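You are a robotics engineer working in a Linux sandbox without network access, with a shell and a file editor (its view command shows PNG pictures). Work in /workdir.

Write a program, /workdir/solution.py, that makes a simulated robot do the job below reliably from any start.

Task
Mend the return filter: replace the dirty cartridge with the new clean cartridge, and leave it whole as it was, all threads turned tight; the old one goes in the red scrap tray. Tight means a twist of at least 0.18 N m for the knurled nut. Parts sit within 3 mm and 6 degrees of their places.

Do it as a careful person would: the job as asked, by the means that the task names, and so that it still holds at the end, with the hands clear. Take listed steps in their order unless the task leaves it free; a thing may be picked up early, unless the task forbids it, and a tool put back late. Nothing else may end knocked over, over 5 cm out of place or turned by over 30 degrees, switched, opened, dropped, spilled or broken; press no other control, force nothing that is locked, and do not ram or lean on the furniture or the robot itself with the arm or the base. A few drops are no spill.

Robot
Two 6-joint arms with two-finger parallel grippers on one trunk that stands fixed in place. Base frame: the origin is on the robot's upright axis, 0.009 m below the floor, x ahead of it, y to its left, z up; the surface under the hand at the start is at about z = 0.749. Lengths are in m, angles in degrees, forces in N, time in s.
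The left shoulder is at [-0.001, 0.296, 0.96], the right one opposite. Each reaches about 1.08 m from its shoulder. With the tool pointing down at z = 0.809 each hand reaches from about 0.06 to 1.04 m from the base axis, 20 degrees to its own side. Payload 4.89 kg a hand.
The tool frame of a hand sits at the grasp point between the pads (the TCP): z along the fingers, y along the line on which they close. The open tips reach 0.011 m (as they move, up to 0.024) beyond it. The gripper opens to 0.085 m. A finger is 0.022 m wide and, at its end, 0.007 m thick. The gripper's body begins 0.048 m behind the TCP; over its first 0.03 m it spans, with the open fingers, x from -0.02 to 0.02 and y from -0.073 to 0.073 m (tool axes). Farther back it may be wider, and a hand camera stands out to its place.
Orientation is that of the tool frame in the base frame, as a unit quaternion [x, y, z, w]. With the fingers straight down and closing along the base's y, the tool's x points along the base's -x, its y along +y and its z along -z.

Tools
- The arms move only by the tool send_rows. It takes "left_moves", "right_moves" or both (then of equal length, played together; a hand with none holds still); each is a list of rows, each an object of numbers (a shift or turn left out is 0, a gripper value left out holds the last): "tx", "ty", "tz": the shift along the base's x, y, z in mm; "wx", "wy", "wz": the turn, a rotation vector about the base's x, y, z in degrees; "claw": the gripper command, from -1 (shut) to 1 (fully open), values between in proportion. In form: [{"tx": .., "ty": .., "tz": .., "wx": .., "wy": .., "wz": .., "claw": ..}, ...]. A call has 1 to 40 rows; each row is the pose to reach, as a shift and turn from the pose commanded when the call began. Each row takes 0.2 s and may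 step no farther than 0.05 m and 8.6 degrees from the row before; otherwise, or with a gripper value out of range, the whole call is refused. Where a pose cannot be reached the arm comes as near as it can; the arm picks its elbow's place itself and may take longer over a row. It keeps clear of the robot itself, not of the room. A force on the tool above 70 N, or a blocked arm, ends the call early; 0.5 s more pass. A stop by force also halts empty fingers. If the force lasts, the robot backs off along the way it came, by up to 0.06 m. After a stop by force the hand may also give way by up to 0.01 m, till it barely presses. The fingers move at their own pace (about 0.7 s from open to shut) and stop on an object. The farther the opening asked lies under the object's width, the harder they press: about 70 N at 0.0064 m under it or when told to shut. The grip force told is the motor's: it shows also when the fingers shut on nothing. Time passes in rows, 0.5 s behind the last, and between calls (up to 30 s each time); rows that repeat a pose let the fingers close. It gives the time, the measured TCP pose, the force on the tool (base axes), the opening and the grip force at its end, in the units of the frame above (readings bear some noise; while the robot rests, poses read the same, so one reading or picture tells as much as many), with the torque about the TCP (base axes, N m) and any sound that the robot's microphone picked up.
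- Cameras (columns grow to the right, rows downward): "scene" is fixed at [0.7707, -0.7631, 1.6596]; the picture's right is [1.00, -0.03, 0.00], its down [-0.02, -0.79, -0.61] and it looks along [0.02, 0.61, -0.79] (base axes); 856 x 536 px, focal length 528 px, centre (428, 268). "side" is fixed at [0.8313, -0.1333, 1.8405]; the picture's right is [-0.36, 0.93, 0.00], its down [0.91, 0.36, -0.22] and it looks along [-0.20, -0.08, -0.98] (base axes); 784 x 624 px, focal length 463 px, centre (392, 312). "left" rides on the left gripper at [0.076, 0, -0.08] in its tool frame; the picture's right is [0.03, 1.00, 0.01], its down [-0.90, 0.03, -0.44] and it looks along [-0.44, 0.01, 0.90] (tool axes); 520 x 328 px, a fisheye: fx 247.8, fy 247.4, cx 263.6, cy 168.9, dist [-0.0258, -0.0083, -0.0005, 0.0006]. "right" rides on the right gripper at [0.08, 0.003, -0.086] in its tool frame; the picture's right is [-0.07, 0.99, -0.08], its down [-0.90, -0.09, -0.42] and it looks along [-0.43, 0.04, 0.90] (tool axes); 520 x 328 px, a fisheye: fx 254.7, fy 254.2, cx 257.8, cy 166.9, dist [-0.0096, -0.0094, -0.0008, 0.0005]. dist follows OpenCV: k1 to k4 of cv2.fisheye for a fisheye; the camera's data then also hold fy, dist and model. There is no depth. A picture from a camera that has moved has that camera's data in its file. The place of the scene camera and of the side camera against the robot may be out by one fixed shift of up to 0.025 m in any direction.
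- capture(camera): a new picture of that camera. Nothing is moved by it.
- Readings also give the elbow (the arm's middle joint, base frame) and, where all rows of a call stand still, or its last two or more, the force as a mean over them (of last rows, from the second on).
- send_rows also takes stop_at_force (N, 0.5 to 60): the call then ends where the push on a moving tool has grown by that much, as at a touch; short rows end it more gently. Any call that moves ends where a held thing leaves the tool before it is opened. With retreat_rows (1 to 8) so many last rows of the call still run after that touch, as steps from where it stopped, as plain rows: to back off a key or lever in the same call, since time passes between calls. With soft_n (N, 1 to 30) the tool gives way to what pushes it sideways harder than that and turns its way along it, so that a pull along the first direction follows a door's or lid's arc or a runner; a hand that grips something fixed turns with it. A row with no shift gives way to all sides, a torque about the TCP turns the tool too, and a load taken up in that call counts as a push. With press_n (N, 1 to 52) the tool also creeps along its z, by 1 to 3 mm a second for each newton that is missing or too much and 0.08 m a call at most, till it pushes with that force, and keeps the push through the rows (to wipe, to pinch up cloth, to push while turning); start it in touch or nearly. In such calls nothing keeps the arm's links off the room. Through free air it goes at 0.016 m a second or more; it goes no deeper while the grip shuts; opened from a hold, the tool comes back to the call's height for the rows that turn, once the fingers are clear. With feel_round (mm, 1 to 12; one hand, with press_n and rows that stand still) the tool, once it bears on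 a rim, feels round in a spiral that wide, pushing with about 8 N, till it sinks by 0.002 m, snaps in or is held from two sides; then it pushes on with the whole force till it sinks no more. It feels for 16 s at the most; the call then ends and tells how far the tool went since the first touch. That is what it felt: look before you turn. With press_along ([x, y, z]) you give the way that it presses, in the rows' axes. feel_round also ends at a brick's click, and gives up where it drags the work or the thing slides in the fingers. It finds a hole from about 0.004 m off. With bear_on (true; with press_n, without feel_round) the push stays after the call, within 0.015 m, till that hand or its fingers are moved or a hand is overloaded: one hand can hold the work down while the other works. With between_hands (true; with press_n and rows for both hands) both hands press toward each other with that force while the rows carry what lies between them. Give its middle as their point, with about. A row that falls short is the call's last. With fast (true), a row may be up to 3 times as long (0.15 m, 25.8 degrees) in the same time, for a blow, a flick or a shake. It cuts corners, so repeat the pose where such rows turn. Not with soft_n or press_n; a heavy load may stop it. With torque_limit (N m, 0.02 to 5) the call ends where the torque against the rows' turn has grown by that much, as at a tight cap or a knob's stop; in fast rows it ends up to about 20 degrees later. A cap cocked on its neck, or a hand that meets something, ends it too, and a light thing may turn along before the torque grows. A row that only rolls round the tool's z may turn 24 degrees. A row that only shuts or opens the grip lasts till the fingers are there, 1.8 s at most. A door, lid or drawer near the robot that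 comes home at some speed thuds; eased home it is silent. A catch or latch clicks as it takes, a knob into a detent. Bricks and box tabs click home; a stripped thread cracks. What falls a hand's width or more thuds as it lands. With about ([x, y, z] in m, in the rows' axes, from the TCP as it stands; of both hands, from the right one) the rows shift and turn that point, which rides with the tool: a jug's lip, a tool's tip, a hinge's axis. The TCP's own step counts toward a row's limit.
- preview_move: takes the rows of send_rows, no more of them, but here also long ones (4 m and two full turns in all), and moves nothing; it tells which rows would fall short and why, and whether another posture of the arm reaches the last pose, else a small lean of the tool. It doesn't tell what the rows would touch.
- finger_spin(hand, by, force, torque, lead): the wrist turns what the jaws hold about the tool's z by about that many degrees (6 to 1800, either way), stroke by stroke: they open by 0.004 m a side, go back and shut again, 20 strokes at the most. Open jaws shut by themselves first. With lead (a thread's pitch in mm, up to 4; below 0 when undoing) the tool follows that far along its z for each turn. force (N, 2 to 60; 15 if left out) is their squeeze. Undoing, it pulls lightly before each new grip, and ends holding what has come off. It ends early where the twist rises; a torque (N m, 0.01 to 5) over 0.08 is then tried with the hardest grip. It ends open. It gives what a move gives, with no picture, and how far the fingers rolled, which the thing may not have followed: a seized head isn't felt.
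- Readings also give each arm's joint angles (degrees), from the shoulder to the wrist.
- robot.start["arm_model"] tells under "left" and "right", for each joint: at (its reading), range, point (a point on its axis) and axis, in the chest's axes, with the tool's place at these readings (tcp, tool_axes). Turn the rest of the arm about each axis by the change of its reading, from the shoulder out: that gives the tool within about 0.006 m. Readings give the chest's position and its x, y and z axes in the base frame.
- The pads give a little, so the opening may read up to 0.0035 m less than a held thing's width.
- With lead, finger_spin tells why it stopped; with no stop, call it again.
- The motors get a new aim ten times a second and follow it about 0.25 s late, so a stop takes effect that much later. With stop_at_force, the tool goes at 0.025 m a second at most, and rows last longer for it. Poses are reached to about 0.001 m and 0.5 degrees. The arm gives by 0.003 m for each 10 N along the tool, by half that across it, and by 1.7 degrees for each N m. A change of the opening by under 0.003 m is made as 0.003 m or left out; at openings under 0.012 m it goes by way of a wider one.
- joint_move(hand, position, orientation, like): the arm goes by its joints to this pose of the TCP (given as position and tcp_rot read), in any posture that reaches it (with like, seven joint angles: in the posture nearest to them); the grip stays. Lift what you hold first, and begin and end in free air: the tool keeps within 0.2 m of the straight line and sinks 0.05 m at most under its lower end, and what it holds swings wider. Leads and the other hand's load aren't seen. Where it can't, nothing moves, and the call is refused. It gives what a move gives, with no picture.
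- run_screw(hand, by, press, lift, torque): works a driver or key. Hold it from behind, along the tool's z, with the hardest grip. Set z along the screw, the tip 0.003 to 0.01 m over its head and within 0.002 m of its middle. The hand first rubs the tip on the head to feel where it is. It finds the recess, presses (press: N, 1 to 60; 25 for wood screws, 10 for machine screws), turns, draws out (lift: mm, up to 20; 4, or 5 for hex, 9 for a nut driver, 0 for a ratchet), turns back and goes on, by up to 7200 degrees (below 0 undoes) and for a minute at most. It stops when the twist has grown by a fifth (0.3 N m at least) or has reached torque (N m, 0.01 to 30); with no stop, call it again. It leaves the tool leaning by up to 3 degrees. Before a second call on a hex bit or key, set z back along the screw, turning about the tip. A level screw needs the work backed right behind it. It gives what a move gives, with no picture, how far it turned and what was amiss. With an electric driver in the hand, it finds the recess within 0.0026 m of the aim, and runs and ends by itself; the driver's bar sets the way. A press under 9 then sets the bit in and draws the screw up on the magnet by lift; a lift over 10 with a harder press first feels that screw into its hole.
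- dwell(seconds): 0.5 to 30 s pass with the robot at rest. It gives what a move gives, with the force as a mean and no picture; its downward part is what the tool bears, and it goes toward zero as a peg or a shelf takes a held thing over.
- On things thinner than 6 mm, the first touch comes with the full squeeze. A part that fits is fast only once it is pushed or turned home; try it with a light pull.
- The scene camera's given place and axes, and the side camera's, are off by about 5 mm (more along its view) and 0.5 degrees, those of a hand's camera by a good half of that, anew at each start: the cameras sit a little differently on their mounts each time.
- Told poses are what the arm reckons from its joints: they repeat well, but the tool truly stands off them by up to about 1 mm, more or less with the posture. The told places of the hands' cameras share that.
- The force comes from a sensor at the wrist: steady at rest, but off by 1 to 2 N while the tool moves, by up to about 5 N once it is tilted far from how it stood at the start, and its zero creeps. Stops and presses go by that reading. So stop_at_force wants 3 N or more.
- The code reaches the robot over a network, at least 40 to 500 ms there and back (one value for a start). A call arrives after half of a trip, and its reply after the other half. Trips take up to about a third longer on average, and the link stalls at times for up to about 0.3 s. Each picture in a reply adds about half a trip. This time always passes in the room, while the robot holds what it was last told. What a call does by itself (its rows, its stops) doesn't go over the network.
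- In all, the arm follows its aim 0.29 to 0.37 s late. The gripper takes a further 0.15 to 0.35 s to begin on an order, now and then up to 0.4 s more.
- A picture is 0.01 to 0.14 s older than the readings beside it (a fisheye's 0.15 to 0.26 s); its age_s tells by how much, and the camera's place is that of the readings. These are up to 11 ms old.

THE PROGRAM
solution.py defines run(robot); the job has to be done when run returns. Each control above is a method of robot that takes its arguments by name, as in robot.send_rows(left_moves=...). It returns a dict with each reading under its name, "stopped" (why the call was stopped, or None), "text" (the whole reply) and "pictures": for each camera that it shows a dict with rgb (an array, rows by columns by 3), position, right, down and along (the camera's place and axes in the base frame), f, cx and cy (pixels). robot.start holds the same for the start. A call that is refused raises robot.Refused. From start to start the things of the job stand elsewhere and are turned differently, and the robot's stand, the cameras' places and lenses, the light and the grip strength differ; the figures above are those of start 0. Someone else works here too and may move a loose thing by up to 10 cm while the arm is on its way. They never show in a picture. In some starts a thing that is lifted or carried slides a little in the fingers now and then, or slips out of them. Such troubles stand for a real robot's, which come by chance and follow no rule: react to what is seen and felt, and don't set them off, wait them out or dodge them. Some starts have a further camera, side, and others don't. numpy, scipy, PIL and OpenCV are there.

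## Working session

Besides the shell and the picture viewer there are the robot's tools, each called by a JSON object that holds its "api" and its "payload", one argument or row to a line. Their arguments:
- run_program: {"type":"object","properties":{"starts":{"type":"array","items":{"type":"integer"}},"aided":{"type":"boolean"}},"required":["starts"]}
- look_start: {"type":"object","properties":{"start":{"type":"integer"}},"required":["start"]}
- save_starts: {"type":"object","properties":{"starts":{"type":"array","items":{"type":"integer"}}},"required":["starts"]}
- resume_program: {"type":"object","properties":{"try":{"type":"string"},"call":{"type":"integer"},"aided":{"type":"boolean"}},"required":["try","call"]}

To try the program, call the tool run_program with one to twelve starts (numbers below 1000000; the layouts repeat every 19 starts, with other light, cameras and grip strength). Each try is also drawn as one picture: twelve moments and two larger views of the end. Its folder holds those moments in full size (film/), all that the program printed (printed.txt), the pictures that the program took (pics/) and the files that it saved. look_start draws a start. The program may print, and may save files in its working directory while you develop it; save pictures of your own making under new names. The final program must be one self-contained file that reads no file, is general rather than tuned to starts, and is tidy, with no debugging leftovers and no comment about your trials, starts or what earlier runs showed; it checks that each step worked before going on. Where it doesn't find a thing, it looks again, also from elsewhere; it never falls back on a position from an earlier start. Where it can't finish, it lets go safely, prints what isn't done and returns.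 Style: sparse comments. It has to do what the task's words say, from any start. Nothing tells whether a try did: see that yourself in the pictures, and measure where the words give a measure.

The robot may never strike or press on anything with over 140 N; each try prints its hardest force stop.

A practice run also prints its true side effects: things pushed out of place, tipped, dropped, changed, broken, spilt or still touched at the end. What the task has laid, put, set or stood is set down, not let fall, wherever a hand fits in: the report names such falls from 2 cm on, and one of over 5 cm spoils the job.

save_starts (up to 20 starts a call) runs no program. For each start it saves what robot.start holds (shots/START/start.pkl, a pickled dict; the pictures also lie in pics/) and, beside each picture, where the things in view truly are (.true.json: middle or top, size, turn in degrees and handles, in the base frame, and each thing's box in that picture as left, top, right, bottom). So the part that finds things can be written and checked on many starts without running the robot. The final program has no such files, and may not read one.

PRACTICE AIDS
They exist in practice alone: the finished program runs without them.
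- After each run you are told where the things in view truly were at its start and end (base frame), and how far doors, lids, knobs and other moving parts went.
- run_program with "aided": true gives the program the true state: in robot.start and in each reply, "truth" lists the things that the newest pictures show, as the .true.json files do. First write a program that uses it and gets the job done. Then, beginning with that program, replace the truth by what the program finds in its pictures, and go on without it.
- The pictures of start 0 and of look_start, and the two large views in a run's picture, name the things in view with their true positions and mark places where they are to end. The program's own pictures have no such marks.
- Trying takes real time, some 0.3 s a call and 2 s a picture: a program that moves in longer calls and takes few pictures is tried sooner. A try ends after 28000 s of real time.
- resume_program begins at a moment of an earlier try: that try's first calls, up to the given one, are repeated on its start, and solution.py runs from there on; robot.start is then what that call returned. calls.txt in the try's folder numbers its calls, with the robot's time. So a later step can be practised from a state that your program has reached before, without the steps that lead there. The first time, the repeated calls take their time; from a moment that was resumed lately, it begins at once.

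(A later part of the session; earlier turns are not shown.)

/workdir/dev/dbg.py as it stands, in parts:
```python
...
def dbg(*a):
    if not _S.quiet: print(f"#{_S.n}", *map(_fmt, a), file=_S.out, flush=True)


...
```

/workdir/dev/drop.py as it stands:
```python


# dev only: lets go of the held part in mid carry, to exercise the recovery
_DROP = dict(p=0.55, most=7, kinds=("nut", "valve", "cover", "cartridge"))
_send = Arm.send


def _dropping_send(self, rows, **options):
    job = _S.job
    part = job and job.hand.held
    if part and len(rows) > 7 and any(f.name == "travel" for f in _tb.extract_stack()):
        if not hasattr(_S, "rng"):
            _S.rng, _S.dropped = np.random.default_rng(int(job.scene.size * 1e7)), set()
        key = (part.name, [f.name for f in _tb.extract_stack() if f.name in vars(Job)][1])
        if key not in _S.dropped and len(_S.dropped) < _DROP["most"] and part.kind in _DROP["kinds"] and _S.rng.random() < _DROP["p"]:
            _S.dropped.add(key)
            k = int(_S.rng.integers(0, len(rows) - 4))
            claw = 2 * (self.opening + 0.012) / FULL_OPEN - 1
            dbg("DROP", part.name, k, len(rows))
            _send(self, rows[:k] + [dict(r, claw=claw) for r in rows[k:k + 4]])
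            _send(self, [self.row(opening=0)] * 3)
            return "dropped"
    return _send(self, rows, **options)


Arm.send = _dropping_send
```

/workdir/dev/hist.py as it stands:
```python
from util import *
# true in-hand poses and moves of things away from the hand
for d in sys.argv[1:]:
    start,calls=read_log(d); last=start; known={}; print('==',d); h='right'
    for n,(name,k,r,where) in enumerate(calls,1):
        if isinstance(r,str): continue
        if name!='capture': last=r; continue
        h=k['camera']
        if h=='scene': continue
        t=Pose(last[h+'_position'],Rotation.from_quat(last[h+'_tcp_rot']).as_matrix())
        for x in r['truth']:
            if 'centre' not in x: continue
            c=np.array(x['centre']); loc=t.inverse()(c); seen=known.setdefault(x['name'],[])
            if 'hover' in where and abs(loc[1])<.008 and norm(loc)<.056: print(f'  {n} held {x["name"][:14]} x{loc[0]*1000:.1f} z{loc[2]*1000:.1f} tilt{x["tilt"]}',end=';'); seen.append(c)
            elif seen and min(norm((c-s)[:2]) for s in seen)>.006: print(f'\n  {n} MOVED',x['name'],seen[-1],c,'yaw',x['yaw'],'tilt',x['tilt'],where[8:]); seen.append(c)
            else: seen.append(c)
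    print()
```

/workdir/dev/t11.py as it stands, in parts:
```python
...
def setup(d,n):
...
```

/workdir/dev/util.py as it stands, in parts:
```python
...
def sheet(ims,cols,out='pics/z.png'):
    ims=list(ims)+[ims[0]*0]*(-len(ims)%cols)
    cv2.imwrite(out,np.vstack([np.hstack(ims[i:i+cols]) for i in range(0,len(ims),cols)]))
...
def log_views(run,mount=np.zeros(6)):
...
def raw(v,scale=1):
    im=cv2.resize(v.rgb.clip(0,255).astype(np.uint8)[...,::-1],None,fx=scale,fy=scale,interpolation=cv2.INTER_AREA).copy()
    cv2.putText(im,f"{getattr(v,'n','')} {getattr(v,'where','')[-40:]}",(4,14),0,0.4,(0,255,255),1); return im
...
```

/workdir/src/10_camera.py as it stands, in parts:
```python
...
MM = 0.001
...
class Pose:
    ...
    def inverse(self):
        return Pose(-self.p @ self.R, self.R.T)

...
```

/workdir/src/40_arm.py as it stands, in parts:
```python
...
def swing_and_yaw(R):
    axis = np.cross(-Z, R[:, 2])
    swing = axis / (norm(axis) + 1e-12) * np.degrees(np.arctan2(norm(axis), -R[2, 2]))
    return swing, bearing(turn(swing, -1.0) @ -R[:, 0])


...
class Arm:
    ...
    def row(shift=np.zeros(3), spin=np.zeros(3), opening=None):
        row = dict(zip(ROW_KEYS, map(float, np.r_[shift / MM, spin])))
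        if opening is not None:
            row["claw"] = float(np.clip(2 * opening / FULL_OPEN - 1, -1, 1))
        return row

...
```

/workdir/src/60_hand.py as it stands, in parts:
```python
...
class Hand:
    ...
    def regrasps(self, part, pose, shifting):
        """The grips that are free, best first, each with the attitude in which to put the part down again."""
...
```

{"api": "run_program", "payload": {
  "starts": [8,9,12,13,15,16,17,18],
  "aided": true
}}

```text
start 8: the program ran to its end; ended at 2041 s after 551 calls; force stops 0; side effects: none; picture: runs/015_start8/film.png
truly, at the start (base frame, m): clean cartridge middle [0.888, -0.368, 0.78], turned -50.0 degrees; filter cover middle [0.721, -0.247, 0.837], turned -50.0 degrees; knurled nut middle [0.68, -0.199, 0.821], turned -50.0 degrees; knurled nut middle [0.761, -0.296, 0.821], turned -50.0 degrees; red scrap tray top [0.961, -0.502, 0.75], turned -50.0 degrees
truly, at the end (base frame, m): clean cartridge middle [0.72, -0.247, 0.797], turned 49.0 degrees; filter cover middle [0.719, -0.248, 0.837], turned 130.0 degrees; knurled nut middle [0.679, -0.199, 0.821], turned -128.0 degrees; knurled nut middle [0.761, -0.296, 0.821], turned -79.0 degrees; dirty cartridge middle [0.962, -0.502, 0.784], turned 15.0 degrees; red scrap tray top [0.961, -0.502, 0.75], turned -50.0 degrees; filter bowl middle [0.72, -0.248, 0.784], turned -50.0 degrees; return filter board middle [0.892, -0.312, 0.742], turned -50.0 degrees; red scrap tray middle [0.961, -0.502, 0.761], turned -50.0 degrees; leaflet middle [1.04, -0.052, 0.871], turned -51.0 degrees
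Trying again: the near nut slipped out of the fingers.
Trying again: the far nut slipped out of the fingers.
Trying again: the cover slipped out of the fingers.
Trying again: the bypass valve slipped out of the fingers.
Trying again: the clean cartridge slipped out of the fingers.
Trying again: the bypass valve slipped out of the fingers.
Trying again: the cover slipped out of the fingers.
Trying again: the near nut is not where it should be.
Trying again: the far nut is not where it should be.
cpu 77.729419072

start 9: the program ran to its end; ended at 2182 s after 608 calls; force stops 0; side effects: none; picture: runs/015_start9/film.png
truly, at the start (base frame, m): clean cartridge middle [0.937, -0.238, 0.783], turned -45.0 degrees; filter cover middle [0.76, -0.132, 0.842], turned -44.0 degrees; knurled nut middle [0.714, -0.087, 0.827], turned -7.0 degrees; knurled nut middle [0.806, -0.178, 0.828], turned 176.0 degrees; red scrap tray top [1.023, -0.365, 0.753], turned -45.0 degrees; degreaser spray bottle middle [0.657, -0.372, 0.876], turned 57.0 degrees; filter bowl middle [0.76, -0.133, 0.788], turned -45.0 degrees
truly, at the end (base frame, m): clean cartridge middle [0.759, -0.133, 0.801], turned 80.0 degrees; filter cover middle [0.759, -0.134, 0.842], turned -45.0 degrees; knurled nut middle [0.712, -0.088, 0.826], turned 172.0 degrees; knurled nut middle [0.804, -0.179, 0.826], turned 153.0 degrees; dirty cartridge middle [1.023, -0.364, 0.787], turned -135.0 degrees; red scrap tray top [1.023, -0.365, 0.753], turned -45.0 degrees; filter bowl middle [0.758, -0.134, 0.788], turned -45.0 degrees; degreaser spray bottle middle [0.657, -0.367, 0.876], turned 48.0 degrees; return filter board middle [0.937, -0.181, 0.745], turned -45.0 degrees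; red scrap tray middle [1.023, -0.365, 0.763], turned -45.0 degrees; leaflet middle [1.107, 0.058, 0.874], turned -44.0 degrees
Trying again: the near nut slipped out of the fingers.
Trying again: the bypass valve slipped out of the fingers.
Trying again: the clean cartridge slipped out of the fingers.
Trying again: the clean cartridge is not where it should be.
Trying again: the bypass valve slipped out of the fingers.
cpu 95.683849097

start 12: the program ran to its end; ended at 1089 s after 307 calls; force stops 0; side effects: rf cover was dropped, not set down; picture: runs/015_start12/film.png
truly, at the start (base frame, m): clean cartridge middle [0.878, -0.381, 0.775], turned -51.0 degrees; filter cover middle [0.714, -0.256, 0.833], turned -51.0 degrees; knurled nut middle [0.673, -0.205, 0.819], turned -115.0 degrees; knurled nut middle [0.755, -0.307, 0.818], turned -51.0 degrees; red scrap tray top [0.948, -0.517, 0.744], turned -51.0 degrees; motor oil bottle middle [0.719, 0.215, 0.846], turned -76.0 degrees; water jug middle [0.792, -0.721, 0.787], turned -32.0 degrees; filter bowl middle [0.714, -0.256, 0.779], turned -51.0 degrees; spray can middle [0.907, 0.18, 0.832], turned 148.0 degrees
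truly, at the end (base frame, m): clean cartridge middle [0.905, -0.349, 0.762], turned -173.0 degrees; bypass valve middle [0.903, -0.226, 0.753], turned -49.0 degrees; filter cover middle [0.807, -0.186, 0.77], turned -50.0 degrees; knurled nut middle [0.684, -0.086, 0.749], turned -86.0 degrees; knurled nut middle [0.795, -0.306, 0.755], turned 96.0 degrees; dirty cartridge middle [0.946, -0.517, 0.779], turned 76.0 degrees; red scrap tray top [0.948, -0.517, 0.744], turned -51.0 degrees; red scrap tray middle [0.948, -0.517, 0.754], turned -51.0 degrees; leaflet middle [1.131, -0.181, 0.865], turned -54.0 degrees; return filter board middle [0.884, -0.325, 0.736], turned -51.0 degrees; water jug middle [0.792, -0.721, 0.787], turned -32.0 degrees
Trying again: the far nut slipped out of the fingers.
Trying again: the cover slipped out of the fingers.
Trying again: the clean cartridge slipped out of the fingers.
#223 REFUSED run/run/attempt/fit/pick/rearrange/find/close_views/look_at/travel/move/move/_dropping_send/send/order row 17 steps farther than a row can; nothing moved
Trying again: a move was refused: row 17 steps farther than a row can; nothing moved.
Stopped: the clean cartridge lies where the hand cannot take it. Not done: fit the clean cartridge, fit the bypass valve, fit the cover, screw on the near nut, screw on the far nut.
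cpu 65.287476605

start 13: the program ran to its end; ended at 1631 s after 623 calls; force stops 0; side effects: rf nut1 was dropped, not set down; picture: runs/015_start13/film.png
truly, at the start (base frame, m): clean cartridge middle [0.917, -0.321, 0.773], turned -49.0 degrees; filter cover middle [0.749, -0.202, 0.828], turned -50.0 degrees; knurled nut middle [0.709, -0.156, 0.815], turned 139.0 degrees; knurled nut middle [0.789, -0.249, 0.813], turned -49.0 degrees; red scrap tray top [0.992, -0.455, 0.745], turned -49.0 degrees; filter bowl middle [0.749, -0.202, 0.777], turned -49.0 degrees
truly, at the end (base frame, m): clean cartridge middle [0.749, -0.202, 0.79], turned 4.0 degrees; filter cover middle [0.75, -0.202, 0.828], turned 131.0 degrees; knurled nut middle [0.71, 0.023, 0.748], turned -97.0 degrees; knurled nut middle [0.817, -0.184, 0.748], turned -12.0 degrees; dirty cartridge middle [0.994, -0.455, 0.777], turned 1.0 degrees; red scrap tray top [0.992, -0.455, 0.745], turned -49.0 degrees; filter bowl middle [0.749, -0.202, 0.777], turned -49.0 degrees; gear pump middle [0.877, 0.253, 0.794], turned -79.0 degrees; return filter board middle [0.922, -0.265, 0.736], turned -49.0 degrees; leaflet middle [1.131, -0.066, 0.865], turned -51.0 degrees
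Trying again: the near nut slipped out of the fingers.
Trying again: the far nut slipped out of the fingers.
Trying again: the cover slipped out of the fingers.
Trying again: the bypass valve slipped out of the fingers.
Trying again: the clean cartridge is not where it should be.
Trying again: the bypass valve slipped out of the fingers.
Trying again: the cover slipped out of the fingers.
Trying again: the near nut did not come between the fingers.
Trying again: the near nut did not come between the fingers.
Trying again: the near nut did not come between the fingers.
Trying again: the near nut did not come between the fingers.
Trying again: the near nut did not come between the fingers.
Trying again: the near nut did not come between the fingers.
Trying again: the near nut did not come between the fingers.
Trying again: the near nut did not come between the fingers.
Trying again: the near nut did not come between the fingers.
Trying again: the near nut did not come between the fingers.
Stopped: too many setbacks with the near nut. Not done: screw on the near nut, screw on the far nut.
cpu 104.90077547

start 15: the program crashed; ended at 703 s after 214 calls; force stops 0; side effects: rf new is still touched; picture: runs/015_start15/film.png
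truly, at the start (base frame, m): clean cartridge middle [0.937, -0.238, 0.783], turned -42.0 degrees; filter cover middle [0.756, -0.14, 0.84], turned -42.0 degrees; knurled nut middle [0.71, -0.097, 0.825], turned 174.0 degrees; knurled nut middle [0.803, -0.182, 0.826], turned 139.0 degrees; red scrap tray top [1.028, -0.361, 0.754], turned -42.0 degrees; spray can middle [0.584, -0.296, 0.841], turned -129.0 degrees; filter bowl middle [0.756, -0.14, 0.787], turned -42.0 degrees
truly, at the end (base frame, m): clean cartridge middle [0.762, -0.138, 0.859], turned 21.0 degrees; bypass valve middle [0.686, 0.01, 0.762], turned -48.0 degrees; filter cover middle [0.847, -0.07, 0.781], turned -43.0 degrees; knurled nut middle [0.709, -0.052, 0.758], turned 27.0 degrees; knurled nut middle [0.767, 0.03, 0.758], turned -21.0 degrees; dirty cartridge middle [1.029, -0.36, 0.787], turned 45.0 degrees; red scrap tray top [1.028, -0.361, 0.754], turned -42.0 degrees; filter bowl middle [0.757, -0.139, 0.787], turned -42.0 degrees; return filter board middle [0.935, -0.181, 0.746], turned -42.0 degrees; spray can middle [0.584, -0.296, 0.841], turned -129.0 degrees; red scrap tray middle [1.028, -0.361, 0.765], turned -42.0 degrees; leaflet middle [1.121, 0.044, 0.875], turned -42.0 degrees
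Trying again: the near nut slipped out of the fingers.
Trying again: the cover slipped out of the fingers.
Trying again: the clean cartridge does not go onto its seat.
cpu 10.703214695
Traceback (most recent call last):
  File "solution.py", line 1730, in run
    _run(_Recorder(robot))
    ~~~~^^^^^^^^^^^^^^^^^^
  File "solution.py", line 1620, in run
    job.attempt(step, scene[name], views)
    ~~~~~~~~~~~^^^^^^^^^^^^^^^^^^^^^^^^^^
  File "solution.py", line 1472, in attempt
    self.hand.park()
    ~~~~~~~~~~~~~~^^
  File "solution.py", line 1439, in park
    self.hover(pose, 0.02)
    ~~~~~~~~~~^^^^^^^^^^^^
  File "solution.py", line 1363, in hover
    self.travel(self.tool_for(pose).shifted(Z * height))
    ~~~~~~~~~~~^^^^^^^^^^^^^^^^^^^^^^^^^^^^^^^^^^^^^^^^^
  File "solution.py", line 1159, in travel
    self.move(*[way[i] for i in corners[1:]], goal, opening=opening)
    ~~~~~~~~~^^^^^^^^^^^^^^^^^^^^^^^^^^^^^^^^^^^^^^^^^^^^^^^^^^^^^^^
  File "solution.py", line 1139, in move
    self.check(self.arm.move(*goals, opening=opening, stride=0.015 if self.held else 0.03))
               ~~~~~~~~~~~~~^^^^^^^^^^^^^^^^^^^^^^^^^^^^^^^^^^^^^^^^^^^^^^^^^^^^^^^^^^^^^^
  File "solution.py", line 670, in move
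    if self.send(rows) or norm(self.tool.p - last.p) > 0.008:
       ~~~~~~~~~^^^^^^
  File "solution.py", line 1746, in _dropping_send
    key = (part.name, [f.name for f in _tb.extract_stack() if f.name in vars(Job)][1])
                      ~~~~~~~~~~~~~~~~~~~~~~~~~~~~~~~~~~~~~~~~~~~~~~~~~~~~~~~~~~~~^^^
IndexError: list index out of range

start 16: the program ran to its end; ended at 762 s after 178 calls; force stops 0; side effects: none; picture: runs/015_start16/film.png
truly, at the start (base frame, m): clean cartridge middle [0.906, -0.269, 0.777], turned -45.0 degrees; filter cover middle [0.729, -0.163, 0.833], turned -44.0 degrees; knurled nut middle [0.685, -0.119, 0.82], turned -26.0 degrees; knurled nut middle [0.773, -0.207, 0.82], turned -115.0 degrees; red scrap tray top [0.991, -0.397, 0.747], turned -45.0 degrees; motor oil bottle middle [0.627, -0.399, 0.849], turned 95.0 degrees; motor oil bottle middle [0.868, -0.63, 0.849], turned -122.0 degrees; filter bowl middle [0.729, -0.163, 0.781], turned -45.0 degrees; soap dispenser middle [0.737, 0.326, 0.818], turned 18.0 degrees
truly, at the end (base frame, m): clean cartridge middle [0.906, -0.269, 0.777], turned -45.0 degrees; filter cover middle [0.729, -0.163, 0.833], turned -44.0 degrees; knurled nut middle [0.78, -0.033, 0.751], turned 2.0 degrees; knurled nut middle [0.773, -0.207, 0.826], turned 81.0 degrees; red scrap tray top [0.991, -0.397, 0.747], turned -45.0 degrees; leaflet middle [1.097, 0.002, 0.868], turned -46.0 degrees; return filter board middle [0.906, -0.213, 0.739], turned -45.0 degrees; filter bowl middle [0.729, -0.163, 0.781], turned -45.0 degrees; red scrap tray middle [0.991, -0.397, 0.758], turned -45.0 degrees
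Trying again: the far nut slipped out of the fingers.
Stopped: the far nut was not found. Not done: unscrew the far nut, lay aside the cover, lay aside the bypass valve, scrap the dirty cartridge, fit the clean cartridge, fit the bypass valve, fit the cover, screw on the near nut, screw on the far nut.
cpu 25.518398164

start 17: the program ran to its end; ended at 683 s after 167 calls; force stops 0; side effects: none; picture: runs/015_start17/film.png
truly, at the start (base frame, m): clean cartridge middle [0.934, -0.278, 0.779], turned -45.0 degrees; filter cover middle [0.758, -0.172, 0.838], turned -45.0 degrees; knurled nut middle [0.712, -0.126, 0.822], turned -45.0 degrees; knurled nut middle [0.804, -0.218, 0.824], turned 19.0 degrees; red scrap tray top [1.019, -0.406, 0.749], turned -45.0 degrees
truly, at the end (base frame, m): clean cartridge middle [0.758, -0.172, 0.797], turned 15.0 degrees; bypass valve middle [0.983, -0.41, 0.831], turned -109.0 degrees; filter cover middle [0.703, -0.052, 0.777], turned -117.0 degrees; knurled nut middle [0.788, -0.022, 0.753], turned 167.0 degrees; knurled nut middle [0.847, -0.082, 0.753], turned -140.0 degrees; dirty cartridge middle [0.981, -0.4, 0.783], turned -120.0 degrees; red scrap tray top [1.019, -0.406, 0.749], turned -45.0 degrees; filter bowl middle [0.758, -0.172, 0.784], turned -45.0 degrees; return filter board middle [0.934, -0.222, 0.741], turned -45.0 degrees; leaflet middle [1.114, -0.012, 0.87], turned -45.0 degrees
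Trying again: the cover slipped out of the fingers.
Trying again: the bypass valve slipped out of the fingers.
Stopped: the bypass valve lies where the hand cannot take it. Not done: fit the bypass valve, fit the cover, screw on the near nut, screw on the far nut.
cpu 25.952559701

start 18: the program ran to its end; ended at 896 s after 236 calls; force stops 0; side effects: none; picture: runs/015_start18/film.png
truly, at the start (base frame, m): clean cartridge middle [0.962, -0.254, 0.775], turned -46.0 degrees; filter cover middle [0.787, -0.145, 0.832], turned -46.0 degrees; knurled nut middle [0.743, -0.1, 0.817], turned 92.0 degrees; knurled nut middle [0.831, -0.19, 0.818], turned -168.0 degrees; red scrap tray top [1.045, -0.382, 0.745], turned -46.0 degrees
truly, at the end (base frame, m): clean cartridge middle [0.899, -0.231, 0.762], turned 97.0 degrees; bypass valve middle [0.794, 0.011, 0.753], turned -39.0 degrees; filter cover middle [0.877, -0.035, 0.772], turned -47.0 degrees; knurled nut middle [0.737, 0.026, 0.749], turned -58.0 degrees; knurled nut middle [1.049, -0.038, 0.741], turned -118.0 degrees; dirty cartridge middle [1.045, -0.382, 0.779], turned -150.0 degrees; red scrap tray top [1.045, -0.382, 0.745], turned -46.0 degrees; leaflet middle [1.162, -0.001, 0.866], turned -48.0 degrees; return filter board middle [0.963, -0.197, 0.737], turned -46.0 degrees; filter bowl middle [0.787, -0.145, 0.779], turned -46.0 degrees; red scrap tray middle [1.045, -0.382, 0.757], turned -46.0 degrees
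Trying again: the far nut slipped out of the fingers.
Trying again: the bypass valve slipped out of the fingers.
Trying again: the clean cartridge slipped out of the fingers.
Stopped: the clean cartridge was not found. Not done: fit the clean cartridge, fit the bypass valve, fit the cover, screw on the near nut, screw on the far nut.
cpu 30.218841041
```

```bash
cd /workdir
sed -i 's/if f.name in vars(Job)\]\[1\])/if f.name in vars(Job)][:2][-1])/' dev/drop.py
cat > dev/d.sh <<'EOF'
# d.sh RUN_startN from to : compact dbg
awk -v a=$2 -v b=$3 '{n=substr($1,2)+0} n>=a&&n<=b' /workdir/runs/$1/dbg.txt | grep -v "plausible1 filter bowl" | sed -E 's/\(array\(\[ *([-0-9]+)[^,]*, *([-0-9]+)[^)]*\), *([-0-9]+)[^)]*\)/(\1,\2;\3)/; s/plausible/pl/; s/ true yaw/ T/; s/stopped in row.*hand\)//; s/; the commanded.*//' | cut -c1-${4:-170}
EOF
echo ==16; bash dev/d.sh 015_start16 60 110; echo ==18; bash dev/d.sh 015_start18 165 205
```

```text
==16
#60 rise 1.156
#60 pl1 far nut [0.7737 -0.2074 0.8189] yaw -44.9 tilt 0 0.8534 [0.78 0.064] | err [ 0.7 -0.4 -1.1] T -115.0 tilt 0
#62 round far nut [0.38 -0.27 0.24] (-0,-0;-44) risk 0.018
#63    reply t 366.5 force:25 by:-1800 lead:-1.25 [0.7736 -0.2072 0.8461] w 0.0371 F [0.2, -0.1, 0.3] 
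#65    reply t 433.4 force:25 by:-1800 lead:-1.25 [0.7734 -0.2070 0.8478] w 0.0371 F [0.3, -0.2, -0.1] 
#67    reply t 468.5 force:25 by:-1800 lead:-1.25 [0.7736 -0.2072 0.8523] w 0.0245 F [-0.2, 0.1, -0.6] it has come off its thread and is still held
#67 take far nut 0.0245 0.02194 0.02694 [0.00038 0 0.033]
#69 DROP far nut 0 17
#71 SETBACK the far nut slipped out of the fingers
#83 fits 180:0.23 90:0.22 45:0.22 90:0.22 45:0.20 45:0.19 0:0.18 90:0.18
#83 free far nut [0.7751 -0.2030 0.8213] yaw 31.9 tilt 73 0.3352 | err [ 2.1  4.  -4.7] T 81.0 tilt 0
#83 pl3 far nut [0.7751 -0.2030 0.8213] yaw 31.9 tilt 73 0.3352 [0.69 0.024] | err [ 2.1  4.  -4.7] T 81.0 tilt 0
#92 fits 45:0.49 45:0.49 45:0.46 0:0.42 90:0.41 0:0.40 180:0.30 90:0.29 0:0.29 180:0.21 180:0.21 90:0.12
#92 free far nut [0.7519 -0.1407 0.7695] yaw -94.1 tilt 30 0.657 | err [-21.1  66.3 -56.5] T 81.0 tilt 0
#92 pl3 far nut [0.7519 -0.1407 0.7695] yaw -94.1 tilt 30 0.657 [0.0038 0] | err [-21.1  66.3 -56.5] T 81.0 tilt 0
#102 fits 45:0.65 45:0.64 45:0.61 0:0.44 180:0.36 0:0.34 90:0.32 90:0.24 90:0.22 0:0.22 180:0.19 180:0.18
#102 free far nut [0.7102 -0.1841 0.7611] yaw -1.2 tilt 23 0.694 | err [-62.8  22.9 -64.9] T 81.0 tilt 0
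#102 pl3 far nut [0.7070 -0.1828 0.7647] yaw 33.1 tilt 45 0.648 [0.022 0] | err [-66.   24.2 -61.3] T 81.0 tilt 0
==18
#168 fits 90:0.34 90:0.27 0:0.22 90:0.19 0:0.15 0:0.15
#168 free clean cartridge [0.8482 -0.2520 0.7590] yaw 127.8 tilt 92 0.3562 | err [-50.8 -21.   -3. ] T 97.0 tilt 90
#168 pl3 clean cartridge [0.8472 -0.2504 0.7616] yaw 128.5 tilt 90 0.3357 [0.071 0.65] | err [-51.8 -19.4  -0.4] T 97.0 tilt 90
#177 fits 90:0.25 90:0.23 90:0.22 0:0.17
#177 free clean cartridge [1.1442 -0.1017 0.7688] yaw -4.5 tilt 8 0.2822 | err [245.2 129.3   6.8] T 97.0 tilt 90
#177 pl3 clean cartridge [1.1289 -0.1085 0.7536] yaw -11.6 tilt 90 0.2485 [0.32 0.093] | err [229.9 122.5  -8.4] T 97.0 tilt 90
#184 fits 90:0.20 90:0.19 0:0.19 90:0.19
#184 free clean cartridge [1.0187 0.0332 0.7696] yaw 0.8 tilt 12 0.2988 | err [119.7 264.2   7.6] T 97.0 tilt 90
#184 pl3 clean cartridge [1.0187 0.0332 0.7696] yaw 0.8 tilt 12 0.2988 [0.14 0] | err [119.7 264.2   7.6] T 97.0 tilt 90
#193 fits 90:0.73 90:0.73 90:0.73 0:0.28
#193 free clean cartridge [0.8986 -0.2312 0.7614] yaw -83.0 tilt 90 0.7305 | err [-0.4 -0.2 -0.6] T 97.0 tilt 90
#193 pl3 clean cartridge [0.8986 -0.2312 0.7616] yaw -83.0 tilt 90 0.7296 [0.072 0.041] | err [-0.4 -0.2 -0.4] T 97.0 tilt 90
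#200 fits 90:0.26 90:0.26 90:0.25 0:0.21
#200 free clean cartridge [1.2158 0.1410 0.7644] yaw -2.1 tilt 10 0.2791 | err [316.8 372.    2.4] T 97.0 tilt 90
#200 pl3 clean cartridge [1.2156 0.1201 0.7536] yaw -94.2 tilt 90 0.2592 [0.15 0] | err [316.6 351.1  -8.4] T 97.0 tilt 90
```

```bash
cd /workdir && cat > dev/pv.py <<'EOF'
# pv.py cols scale RUN:n,n ...
from util import *
ims=[]
for a in sys.argv[3:]:
    d,ns=a.split(':'); _,V=log_views('runs/'+d)
    for n in ns.split(','): ims.append(raw(min(V,key=lambda v:abs(v.n-int(n))),float(sys.argv[2])))
sheet(ims,int(sys.argv[1]))
EOF
echo ==13; bash dev/d.sh 015_start13 25 470 150 | grep -E "near nut|fits 0.*45|fits 45|fits 180|fits 90.*45" | head -32; echo ==15; bash dev/d.sh 015_start15 150 214 150 | tail -24; cd dev; python3 pv.py 3 0.9 015_start18:161,164,193
```

```text
==13
#25 ===== unscrew near nut
#41 pl1 near nut [0.7101 -0.1561 0.8143] yaw -49.5 tilt 0 0.8681 [0.86 0] | err [ 1.1 -0.1 -0.7] T 139.0 tilt 0
#47 round near nut [-0.66 0.099 0.051] (-0,-0;-49) risk 0.005
#50 take near nut 0.0241 0.02147 0.02647 [-0.00066 0 0.033]
#52 DROP near nut 2 15
#54 SETBACK the near nut slipped out of the fingers
#64 fits 180:0.79 0:0.52 45:0.49 45:0.49 45:0.46 90:0.44 90:0.44 90:0.41
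#64 free near nut [0.7132 0.0129 0.7491] yaw 3.0 tilt 180 0.8009 | err [ 0.2 -0.1  1.1] T -103.0 tilt 180
#64 pl3 near nut [0.7132 0.0129 0.7485] yaw 0.0 tilt 180 0.7892 [0.53 0.2] | err [ 0.2 -0.1  0.5] T -103.0 tilt 180
#90 fits 45:0.88 45:0.88 45:0.88 0:0.52 90:0.47 90:0.46 90:0.42 180:0.36
#127 fits 180:0.84 0:0.80 0:0.79 180:0.64 180:0.59 101:0.31 101:0.31 101:0.27 54:0.24 54:0.24 54:0.21 0:0.00
#141 fits 0:0.47 180:0.46 180:0.46 180:0.45 54:0.40 54:0.36 0:0.34 0:0.32 101:0.32 54:0.31 101:0.29 101:0.26
#164 fits 180:0.74 180:0.74 180:0.73 54:0.42 54:0.42 54:0.41 0:0.40 0:0.40 0:0.40 101:0.34 101:0.32 101:0.28
#275 fits 180:0.77 180:0.75 180:0.75 54:0.43 54:0.42 54:0.41 0:0.41 0:0.41 0:0.40 101:0.34 101:0.34 101:0.34
#348 fits 0:0.81 0:0.81 0:0.75 54:0.49 54:0.49 180:0.46 54:0.46 180:0.45 180:0.44 101:0.41 101:0.39 101:0.39
#445 ===== screw_on near nut
#447 pl1 near nut [0.7139 0.0131 0.7485] yaw 0.0 tilt 180 0.7441 [0.51 0.21] | err [0.9 0.1 0.5] T -103.0 tilt 180
#453 round near nut [-0.17 0.31 -0.29] (36,36;-45) risk 0.015
#454 take near nut 0 0.01198 0.03197 [0.0081 6.4e-18 0.029]
#456 SETBACK the near nut did not come between the fingers
#466 fits 180:0.80 0:0.50 45:0.50 45:0.50 45:0.48 90:0.47 90:0.45 90:0.42
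#466 free near nut [0.7133 0.0142 0.7441] yaw -1.9 tilt 0 0.8121 | err [ 0.3  0.2 -3.9] T -102.0 tilt 180
#466 pl3 near nut [0.7134 0.0143 0.7485] yaw 0.0 tilt 180 0.8026 [0.54 0.19] | err [0.4 0.3 0.5] T -102.0 tilt 180
#468 pl1 near nut [0.7135 0.0141 0.7485] yaw 0.0 tilt 180 0.7425 [0.51 0.2] | err [0.5 0.1 0.5] T -102.0 tilt 180
==15
#152 held clean cartridge [0.7558 -0.1398 0.8704] yaw 62.3 tilt 1 0.553 [1.5 3.1e-14 -3.1] 1.121 | err [-2.2 -0.8  3.4] T 20.0 tilt 1
#157 lowered clean cartridge [-0.4 -0.7 42] (0,-1;17) risk 0.03
#160 lowered clean cartridge [-0.7 -0.2 41] (0,-1;17) risk 0.03
#163 lowered clean cartridge [-0.057 -0.96 43] (0,-1;17) risk 0.028
#166 lowered clean cartridge [0.042 -0.71 42] (0,-1;17) risk 0.03
#172 lowered clean cartridge [-0.31 -0.34 13] (0,-1;17) risk 0.03
#175 lowered clean cartridge [0.15 -0.33 12] (0,-1;17) risk 0.03
#178 lowered clean cartridge [-0.15 0.21 14] (0,-1;17) risk 0.029
#181 lowered clean cartridge [-0.0027 -0.052 13] (0,-1;17) risk 0.028
#187 lowered clean cartridge [0.19 -0.93 12] (0,-1;17) risk 0.028
#193 lowered clean cartridge [0.59 -0.52 14] (0,-1;17) risk 0.03
#197 lowered clean cartridge [-0.51 0.61 14] (0,-1;17) risk 0.032
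#200 lowered clean cartridge [0.1 0.53 2.8] (0,-1;17) risk 0.03
#206 lowered clean cartridge [-0.5 0.72 3.3] (0,-1;17) risk 0.029
#212 lowered clean cartridge [-0.7 -0.11 3.7] (0,-1;17) risk 0.028
#213 SETBACK the clean cartridge does not go onto its seat
```

View /workdir/pics/z.png

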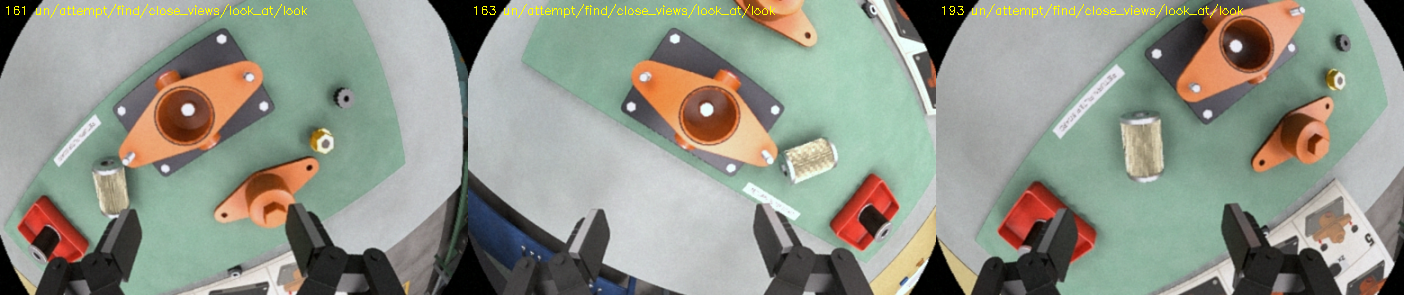

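```bash
cd /workdir && cat > dev/t19.py <<'EOF'
from t11 import *
hand,scene=setup('runs/015_start13',445); p=scene['near nut']
for cost,grip,rest in islice(hand.regrasps(p,p.pose,False),4):
    t=p.pose*grip; print(round(cost,2),swing_and_yaw(t.R),grip.inverse()(np.array([Z*.0054,Z*.0167]))/MM,'tip z',(t([0,0,.0238])[2]-scene.board.z)/MM, Pose(Z,rest).tilt)
EOF
cd dev; python3 t19.py; cd ..; for r in runs/01[345]_start*; do python3 dev/hist.py $r | grep held | tr ';' '\n'; done | sed -E 's/ *[0-9]+ held //' | grep -v dirty | awk '{k=$1; x=substr($3,2)+0; z=substr($4,2)+0; t=substr($5,5)+0; if(t<10&&x<6&&x>-6) a[k]=a[k] sprintf(" %.0f/%.0f",x,z)} END{for(k in a) print k a[k]}' | cut -c1-700
```

```text
2.16 (array([14.6667, 25.4034, -0.    ]), 150.0) [[ 1.5175  0.     31.3782]
 [ 7.0533  0.     41.2293]] tip z 17.76947567831877 90.0
2.2 (array([ 7.592 , 28.3338, -0.    ]), 165.00000000000003) [[ 1.5175 -0.     31.3782]
 [ 7.0533 -0.     41.2293]] tip z 17.76947567831877 90.0
2.2 (array([36.7696, 36.7696, -0.    ]), -45.0) [[ 3.9932  0.     32.6761]
 [-4.9114  0.     39.633 ]] tip z 12.737500785224176 90.0
2.21 (array([20.7418, 20.7418, -0.    ]), 135.00000000000003) [[ 1.5175  0.     31.3782]
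 [ 7.0533  0.     41.2293]] tip z 17.76947567831877 90.0
 0/0 0/0 0/0 0/0 0/0 0/0 0/0 0/0 0/0 0/0 0/0 0/0 0/0 0/0 0/0 0/0 0/0 0/0 0/0 0/0 0/0 0/0 0/0 0/0 0/0 0/0 0/0 0/0 0/0 0/0 0/0 0/0 0/0
clean -0/38 -1/37 0/37 0/40 -0/38 -1/36 0/38 0/36 -0/35 4/38 -0/37 -1/36 0/38 -1/37
knurled 0/26 -0/27 -1/27 -0/26 1/26 -0/29 1/26 1/24 1/26 -0/26 0/25 -1/26 -0/25 -1/23 0/24 -0/27 -1/26 -1/26 -1/26 0/19 0/21 -1/25 0/25 0/23 -2/24 -0/26 -0/26 -1/23 -1/20 -0/24 -1/23 0/22 1/22 0/24 0/28 -0/22 1/22 0/20 0/23 0/21 0/21 2/24 -1/26 0/21 -0/26 0/21 -1/25 0/25
bypass 1/27 -0/27 -1/25 -0/26 0/26 1/25 -0/25 1/26 -0/26 -1/24 -0/25 0/26 0/26 1/24 -0/26 -0/25 -1/28 -1/26 -4/16 -0/26 0/26 -6/-12 -4/17 -0/27 -2/15 -0/26
filter -0/45 0/44 -0/45 -1/45 0/43 0/45 -0/43 -0/46 0/46 -0/44 1/45 1/46 0/45 1/44 0/44 -1/44 4/43 4/10 0/44 0/44 -0/43 -3/13 -0/44 -1/45 -1/44
```

```bash
cd /workdir && cat > dev/rg.sh <<'EOF'
# regrasp summary
for r in "$@"; do echo "== $r"; grep -E "regrasp|take|lowered|plausible3|SETBACK|DROP|round" /workdir/runs/$r/dbg.txt | awk '/regrasp/{on=1; printf "\n%s rg %.0f>%s", $1,$3,$4; next} on&&/ round /{printf " risk%s",$NF} on&&/ take /{for(i=3;i<=NF;i++) if($i+0>0||$i=="0"){printf " %s w%.1f",$(i-1),$i*1000; break}} on&&/lowered/{match($0,/\[[^]]*\]/); printf " low%s risk%s",substr($0,RSTART,RLENGTH),$NF} on&&/DROP/{printf " DROP"} on&&/SETBACK/{printf " SETBACK"} on&&/plausible3/{match($0,/tilt [0-9]+ [0-9.]+/); printf " -> %s true %s",substr($0,RSTART,RLENGTH),$NF; on=0}'; echo; done
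EOF
bash dev/rg.sh 015_start8 015_start9 015_start12 015_start13 015_start18 | grep -v "^$" | head -52
```

```text
== 015_start8
#189 rg 101>54 risk0 valve w28.4 DROP SETBACK -> tilt 101 0.6475 true 102
#207 rg 101>54 risk0.009 valve w28.4 low[-0.021 -0.26 0.52] risk0.008 -> tilt 54 0.5866 true 54
#255 rg 54>0 risk0.001 valve w28.1 low[-0.094 -0.37 0.22] risk0.001 -> tilt 0 0.7569 true 0
#317 rg 94>94 risk0 cover w55.1 low[0.5 0.49 -0.075] risk0 -> tilt 94 0.7756 true 94
#339 rg 94>0 risk0 cover w55.1 low[0.17 0.062 -1.6] risk0.019 -> tilt 0 0.714 true 0
#374 rg 38>0 SETBACK -> tilt 180 0.6581 true 180
#386 rg 180>90 risk0.012 nut w24.8 low[0.58 -0.83 -0.51] risk0.002 -> tilt 90 0.7096 true 90
#409 rg 90>0 risk0.019 nut w24.8 low[-0.38 -0.44 -0.3] risk0.003 -> tilt 0 0.7428 true 0
#461 rg 0>0 SETBACK -> tilt 180 0.8071 true 180
#473 rg 180>90 risk0.02 nut w24.8 low[0.15 -0.35 0.045] risk0.009 -> tilt 90 0.7262 true 90
#497 rg 90>0 risk0.011 nut w24.8 low[0.59 0.079 -0.39] risk0.002 -> tilt 0 0.6906 true 0
== 015_start9
#206 rg 90>90 risk0.057 cartridge w42.8 low[0.81 -0.7 0.5] risk0.016 -> tilt 87 0.4458 true 90
#293 rg 90>0 SETBACK -> tilt 87 0.4519 true 90
#361 rg 90>0 risk0.021 cartridge w42.4 low[0.09 -0.31 -1.4] risk0.019 -> tilt 0 0.6937 true 0
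#447 rg 53>53 risk0.035 valve w31.6 low[0.75 0.64 -0.43] risk0.018 -> tilt 55 0.7137 true 54
#470 rg 55>55 risk0.015 valve w28.8 low[0.054 0.23 -0.82] risk0.013 -> tilt 57 0.7353 true 54
#492 rg 57>0 risk0.039 valve w28.8 low[0.42 -0.38 0.0068] risk0.021 -> tilt 0 0.7512 true 0
== 015_start12
#173 rg 102>102 risk0.001 cartridge w42.8 low[0.54 0.19 0.1] risk0.005 -> tilt 90 0.23 true 90
== 015_start13
#210 rg 180>101 risk0.004 valve w27.8 low[0.7337 -0.0878 0.7548] risk0.022 -> tilt 101 0.6822 true 103
#233 rg 101>54 risk0 valve w27.4 low[0.4766 -0.5956 0.7577] risk0.019 -> tilt 54 0.6153 true 54
#256 rg 54>0 risk0 valve w27.4 DROP SETBACK -> tilt 180 0.7653 true 180
#275 rg 180>101 risk0.006 valve w27.8 low[-0.35 0.55 1.2] risk0.022 -> tilt 101 0.7103 true 103
#298 rg 101>54 risk0 valve w27.8 low[0.061 0.094 0.2] risk0.019 -> tilt 55 0.721 true 54
#322 rg 55>0 risk0.006 valve w27.4 low[0.3 -0.24 0.31] risk0.001 -> tilt 0 0.8121 true 0
#382 rg 95>95 risk0 cover w53.6 low[-0.032 -0.12 0.66] risk0.004 -> tilt 95 0.8036 true 95
#405 rg 95>0 risk0.02 cover w53.6 low[-0.35 -0.17 -0.22] risk0.008 -> tilt 0 0.7835 true 0
#445 rg 180>90 risk0.015 nut w0.0 SETBACK -> tilt 180 0.8026 true 180
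#466 rg 180>90 risk0.015 nut w0.0 SETBACK -> tilt 180 0.7859 true 180
#484 rg 180>90 risk0.015 nut w0.0 SETBACK -> tilt 180 0.7851 true 180
#503 rg 180>90 risk0.015 nut w0.0 SETBACK -> tilt 180 0.7555 true 180
#521 rg 180>90 risk0.014 nut w0.0 SETBACK -> tilt 180 0.7636 true 180
#539 rg 180>90 risk0.015 nut w0.0 SETBACK -> tilt 180 0.765 true 180
#558 rg 180>90 risk0.015 nut w0.0 SETBACK -> tilt 180 0.7818 true 180
#578 rg 180>90 risk0.014 nut w0.0 SETBACK -> tilt 180 0.7806 true 180
#596 rg 180>90 risk0.015 nut w0.0 SETBACK -> tilt 180 0.7763 true 180
#614 rg 180>90 risk0.014 nut w0.0 SETBACK
== 015_start18
```

```bash
cd /workdir && echo ==17; bash dev/d.sh 015_start17 140 170 150 | grep -v free| tail -9; echo ==12; bash dev/d.sh 015_start12 150 310 150 | grep -E "pl3|DROP|regrasp|lowered|round"; echo ==9; bash dev/d.sh 015_start9 180 365 150 | grep -E "pl3|DROP|regrasp|lowered|round|SETB" | cut -c1-140; echo ==8;  bash dev/d.sh 015_start8 50 100 150 | grep -E "pl3|fits"
```

```text
==17
#149 ===== fit clean cartridge
#151 pl1 clean cartridge [0.9333 -0.2776 0.7784] yaw 0.0 tilt 0 0.6179 [0.47 0.055] | err [-0.7  0.4 -0.6] T -45.0 tilt 0
#153 round clean cartridge [-0.12 -0.44 0.19] (-0,-0;-45) risk 0.009
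#154 take clean cartridge 0.0436 0.04065 0.04565 [-0.00012 -1e-34 0.072]
#157 held clean cartridge [0.7574 -0.1711 0.8648] yaw 59.8 tilt 0 0.697 [-0.31 -1.3e-14 -0.015] -0.469 | err [-0.6 -0.1 -1.2] T 15.0 tilt 0
#163 lowered clean cartridge [0.42 0.43 0.26] (0,-0;14) risk 0.008
#166 rise 0.9102
#166 pl1 clean cartridge [0.7563 -0.1716 0.7972] yaw -45.1 tilt 0 0.8376 [0.27 0] | err [-1.7  0.4  0.2] T 15.0 tilt 0
#166 ===== fit bypass valve
==12
#153 round clean cartridge [0.022 0.33 0.072] (-0,-0;-45) risk 0.007
#155 DROP clean cartridge 17 25
#164 pl3 clean cartridge [0.7138 -0.2554 0.7913] yaw -51.5 tilt 0 0.1767 [0.053 0.0057] | err [-113.2   28.6   23.3] T 79.0 tilt 101
#173 pl3 clean cartridge [0.8259 -0.2836 0.7680] yaw 66.0 tilt 102 0.6278 [0.15 0.013] | err [-1.1  0.4 -0. ] T 79.0 tilt 101
#173 regrasp 102.4 102
#180 round clean cartridge [-0.067 -0.21 -0.2] (5,12;-23) risk 0.001
#187 lowered clean cartridge [0.54 0.19 0.1] (-13,-1;96) risk 0.005
#199 pl3 clean cartridge [1.1981 -0.0588 0.7536] yaw 40.0 tilt 90 0.23 [0.25 0] | err [293.1 290.2  -8.4] T -173.0 tilt 90
#206 pl3 clean cartridge [0.9045 -0.3486 0.7616] yaw 6.8 tilt 90 0.6631 [0.07 0.051] | err [-0.5  0.4 -0.4] T -173.0 tilt 90
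#213 pl3 clean cartridge [0.7341 -0.2320 0.8149] yaw 0.0 tilt 0 0.1859 [0.16 0.18] | err [-170.9  117.    52.9] T -173.0 tilt 90
#220 pl3 clean cartridge [0.7157 -0.2555 0.8227] yaw 100.7 tilt 90 0.2342 [0.12 0.069] | err [-189.3   93.5   60.7] T -173.0 tilt 90
#232 pl3 clean cartridge [1.2122 -0.0511 0.7536] yaw 34.6 tilt 90 0.2896 [0.035 0] | err [307.2 297.9  -8.4] T -173.0 tilt 90
#239 pl3 clean cartridge [0.9046 -0.3485 0.7616] yaw 7.1 tilt 90 0.6316 [0.074 0.049] | err [-0.4  0.5 -0.4] T -173.0 tilt 90
#246 pl3 clean cartridge [0.7313 -0.2306 0.8149] yaw 0.0 tilt 0 0.1918 [0.16 0.18] | err [-173.7  118.4   52.9] T -173.0 tilt 90
#253 pl3 clean cartridge [0.7157 -0.2556 0.8227] yaw -79.2 tilt 90 0.2421 [0.12 0.069] | err [-189.3   93.4   60.7] T -173.0 tilt 90
#262 pl3 clean cartridge [1.2521 -0.0855 0.7666] yaw 0.0 tilt 0 0.2151 [0.013 0] | err [347.1 263.5   4.6] T -173.0 tilt 90
#269 pl3 clean cartridge [1.4 -0.32 0.76] yaw -175.2 tilt 107 0.4411 [0.15 0] | err [453.6  30.    2.3] T -173.0 tilt 90
#278 pl3 clean cartridge [0.8124 -0.1941 0.7616] yaw 134.5 tilt 90 0.196 [0.05 0.095] | err [-92.6 154.9  -0.4] T -173.0 tilt 90
#285 pl3 clean cartridge [1.0936 0.0198 0.7536] yaw -109.2 tilt 90 0.2113 [0.4 0] | err [188.6 368.8  -8.4] T -173.0 tilt 90
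#294 pl3 clean cartridge [1.3 -0.25 0.75] yaw -22.7 tilt 90 0.3211 [0.12 0] | err [418.   96.9  -8.4] T -173.0 tilt 90
#306 pl3 clean cartridge [1.5 -0.5 0.75] yaw -141.8 tilt 90 0.3855 [1 0] | err [ 619.2 -150.6   -8.4] T -173.0 tilt 90
==9
#181 pl3 clean cartridge [1.1135 -0.0576 0.7623] yaw 36.1 tilt 90 0.3661 [0.49 0] | err [230.5 154.4  -8.7] T 51.0 tilt 90
#190 pl3 clean cartridge [0.6781 -0.3388 0.7752] yaw 0.0 tilt 0 0.2012 [0.022 0] | err [-204.9 -126.8    4.2] T 51.0 tilt 90
#197 pl3 clean cartridge [1.1368 0.2528 0.7779] yaw -3.4 tilt 19 0.3188 [0.67 0] | err [253.8 464.8   6.9] T 51.0 tilt 90
#206 pl3 clean cartridge [0.8829 -0.2123 0.7703] yaw 50.7 tilt 90 0.6751 [0.11 0.048] | err [-0.1 -0.3 -0.7] T 51.0 tilt 90
#206 regrasp 90 90
#211 round clean cartridge [-0.39 -0.16 -0.35] (8,10;-39) risk 0.057
#218 lowered clean cartridge [0.81 -0.7 0.5] (-8,-10;140) risk 0.016
#230 pl3 clean cartridge [1.1144 -0.0569 0.7542] yaw -133.2 tilt 87 0.4458 [0.46 0] | err [201.4 -15.9 -16.8] T -130.0 tilt 90
#237 pl3 clean cartridge [0.9129 -0.0402 0.7703] yaw 50.7 tilt 90 0.652 [0.069 0.064] | err [-0.1  0.8 -0.7] T -130.0 tilt 90
#244 pl3 clean cartridge [0.7774 -0.1073 0.8233] yaw 0.0 tilt 0 0.1817 [0.17 0.21] | err [-135.6  -66.3   52.3] T -130.0 tilt 90
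#251 pl3 clean cartridge [0.7548 -0.1327 0.8311] yaw -59.4 tilt 90 0.2537 [0.12 0.087] | err [-158.2  -91.7   60.1] T -130.0 tilt 90
#261 pl3 clean cartridge [1.4 -0.032 0.75] yaw 28.0 tilt 77 0.4875 [0.17 0] | err [458.2   8.7 -16.2] T -130.0 tilt 90
#268 pl3 clean cartridge [1.1643 0.1800 0.7623] yaw -80.3 tilt 90 0.2525 [0.41 0] | err [251.3 221.   -8.7] T -130.0 tilt 90
#277 pl3 clean cartridge [0.6780 -0.3401 0.7603] yaw -0.9 tilt 14 0.1936 [0.007 0] | err [-235.  -299.1  -10.7] T -130.0 tilt 90
#284 pl3 clean cartridge [1.1148 -0.0573 0.7540] yaw -133.8 tilt 88 0.4498 [0.45 0] | err [201.8 -16.3 -17. ] T -130.0 tilt 90
#293 pl3 clean cartridge [0.9129 -0.0406 0.7703] yaw -129.6 tilt 90 0.6749 [0.12 0.052] | err [-0.1  0.4 -0.7] T -130.0 tilt 90
#293 regrasp 90 0
#295 SETBACK the clean cartridge is not where it should be
#305 pl3 clean cartridge [1.1143 -0.0566 0.7534] yaw -133.2 tilt 87 0.4519 [0.46 0] | err [201.3 -15.6 -17.6] T -130.0 tilt 90
#312 pl3 clean cartridge [0.9129 -0.0404 0.7703] yaw -129.3 tilt 90 0.6717 [0.06 0.063] | err [-0.1  0.6 -0.7] T -130.0 tilt 90
#319 pl3 clean cartridge [0.7477 -0.1319 0.8440] yaw 0.0 tilt 0 0.1675 [0.049 0.033] | err [-165.3  -90.9   73. ] T -130.0 tilt 90
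#326 pl3 clean cartridge [0.7552 -0.1325 0.8311] yaw -60.1 tilt 90 0.2376 [0.11 0.084] | err [-157.8  -91.5   60.1] T -130.0 tilt 90
#336 pl3 clean cartridge [1.4 -0.033 0.76] yaw 27.2 tilt 77 0.4862 [0.18 0] | err [457.2   8.5 -14.6] T -130.0 tilt 90
#343 pl3 clean cartridge [1.1653 0.1754 0.7623] yaw 98.9 tilt 90 0.2275 [0.41 0] | err [252.3 216.4  -8.7] T -130.0 tilt 90
#352 pl3 clean cartridge [0.6243 -0.3091 0.7623] yaw -137.5 tilt 90 0.1289 [0.23 0] | err [-288.7 -268.1   -8.7] T -130.0 tilt 90
#361 pl3 clean cartridge [0.9129 -0.0404 0.7703] yaw -129.7 tilt 90 0.6645 [0.12 0.055] | err [-0.1  0.6 -0.7] T -130.0 tilt 90
#361 regrasp 90 0
#365 round clean cartridge [0.47 0.12 -0.15] (-33,-40;140) risk 0.021
==8
#59 pl3 near nut [0.6809 -0.2005 0.8116] yaw -50.0 tilt 0 0.2483 [0.0014 0] | err [-43.1 -47.5  51.6] T 22.0 tilt 143
#68 fits 45:0.66 45:0.66 45:0.60 0:0.50 90:0.43 90:0.42 90:0.38 180:0.34
#68 pl3 near nut [0.7225 -0.1555 0.7569] yaw 141.3 tilt 38 0.7446 [0.75 0.073] | err [-1.5 -2.5 -3.1] T 22.0 tilt 143
#93 fits 0:0.62 45:0.35 45:0.35 90:0.34 90:0.34 45:0.34 90:0.31 180:0.25
#93 pl3 far nut [0.7906 -0.2713 0.7654] yaw 0.0 tilt 0 0.6183 [0.94 0] | err [ 0.6 -0.3 -0.6] T -22.0 tilt 0
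```

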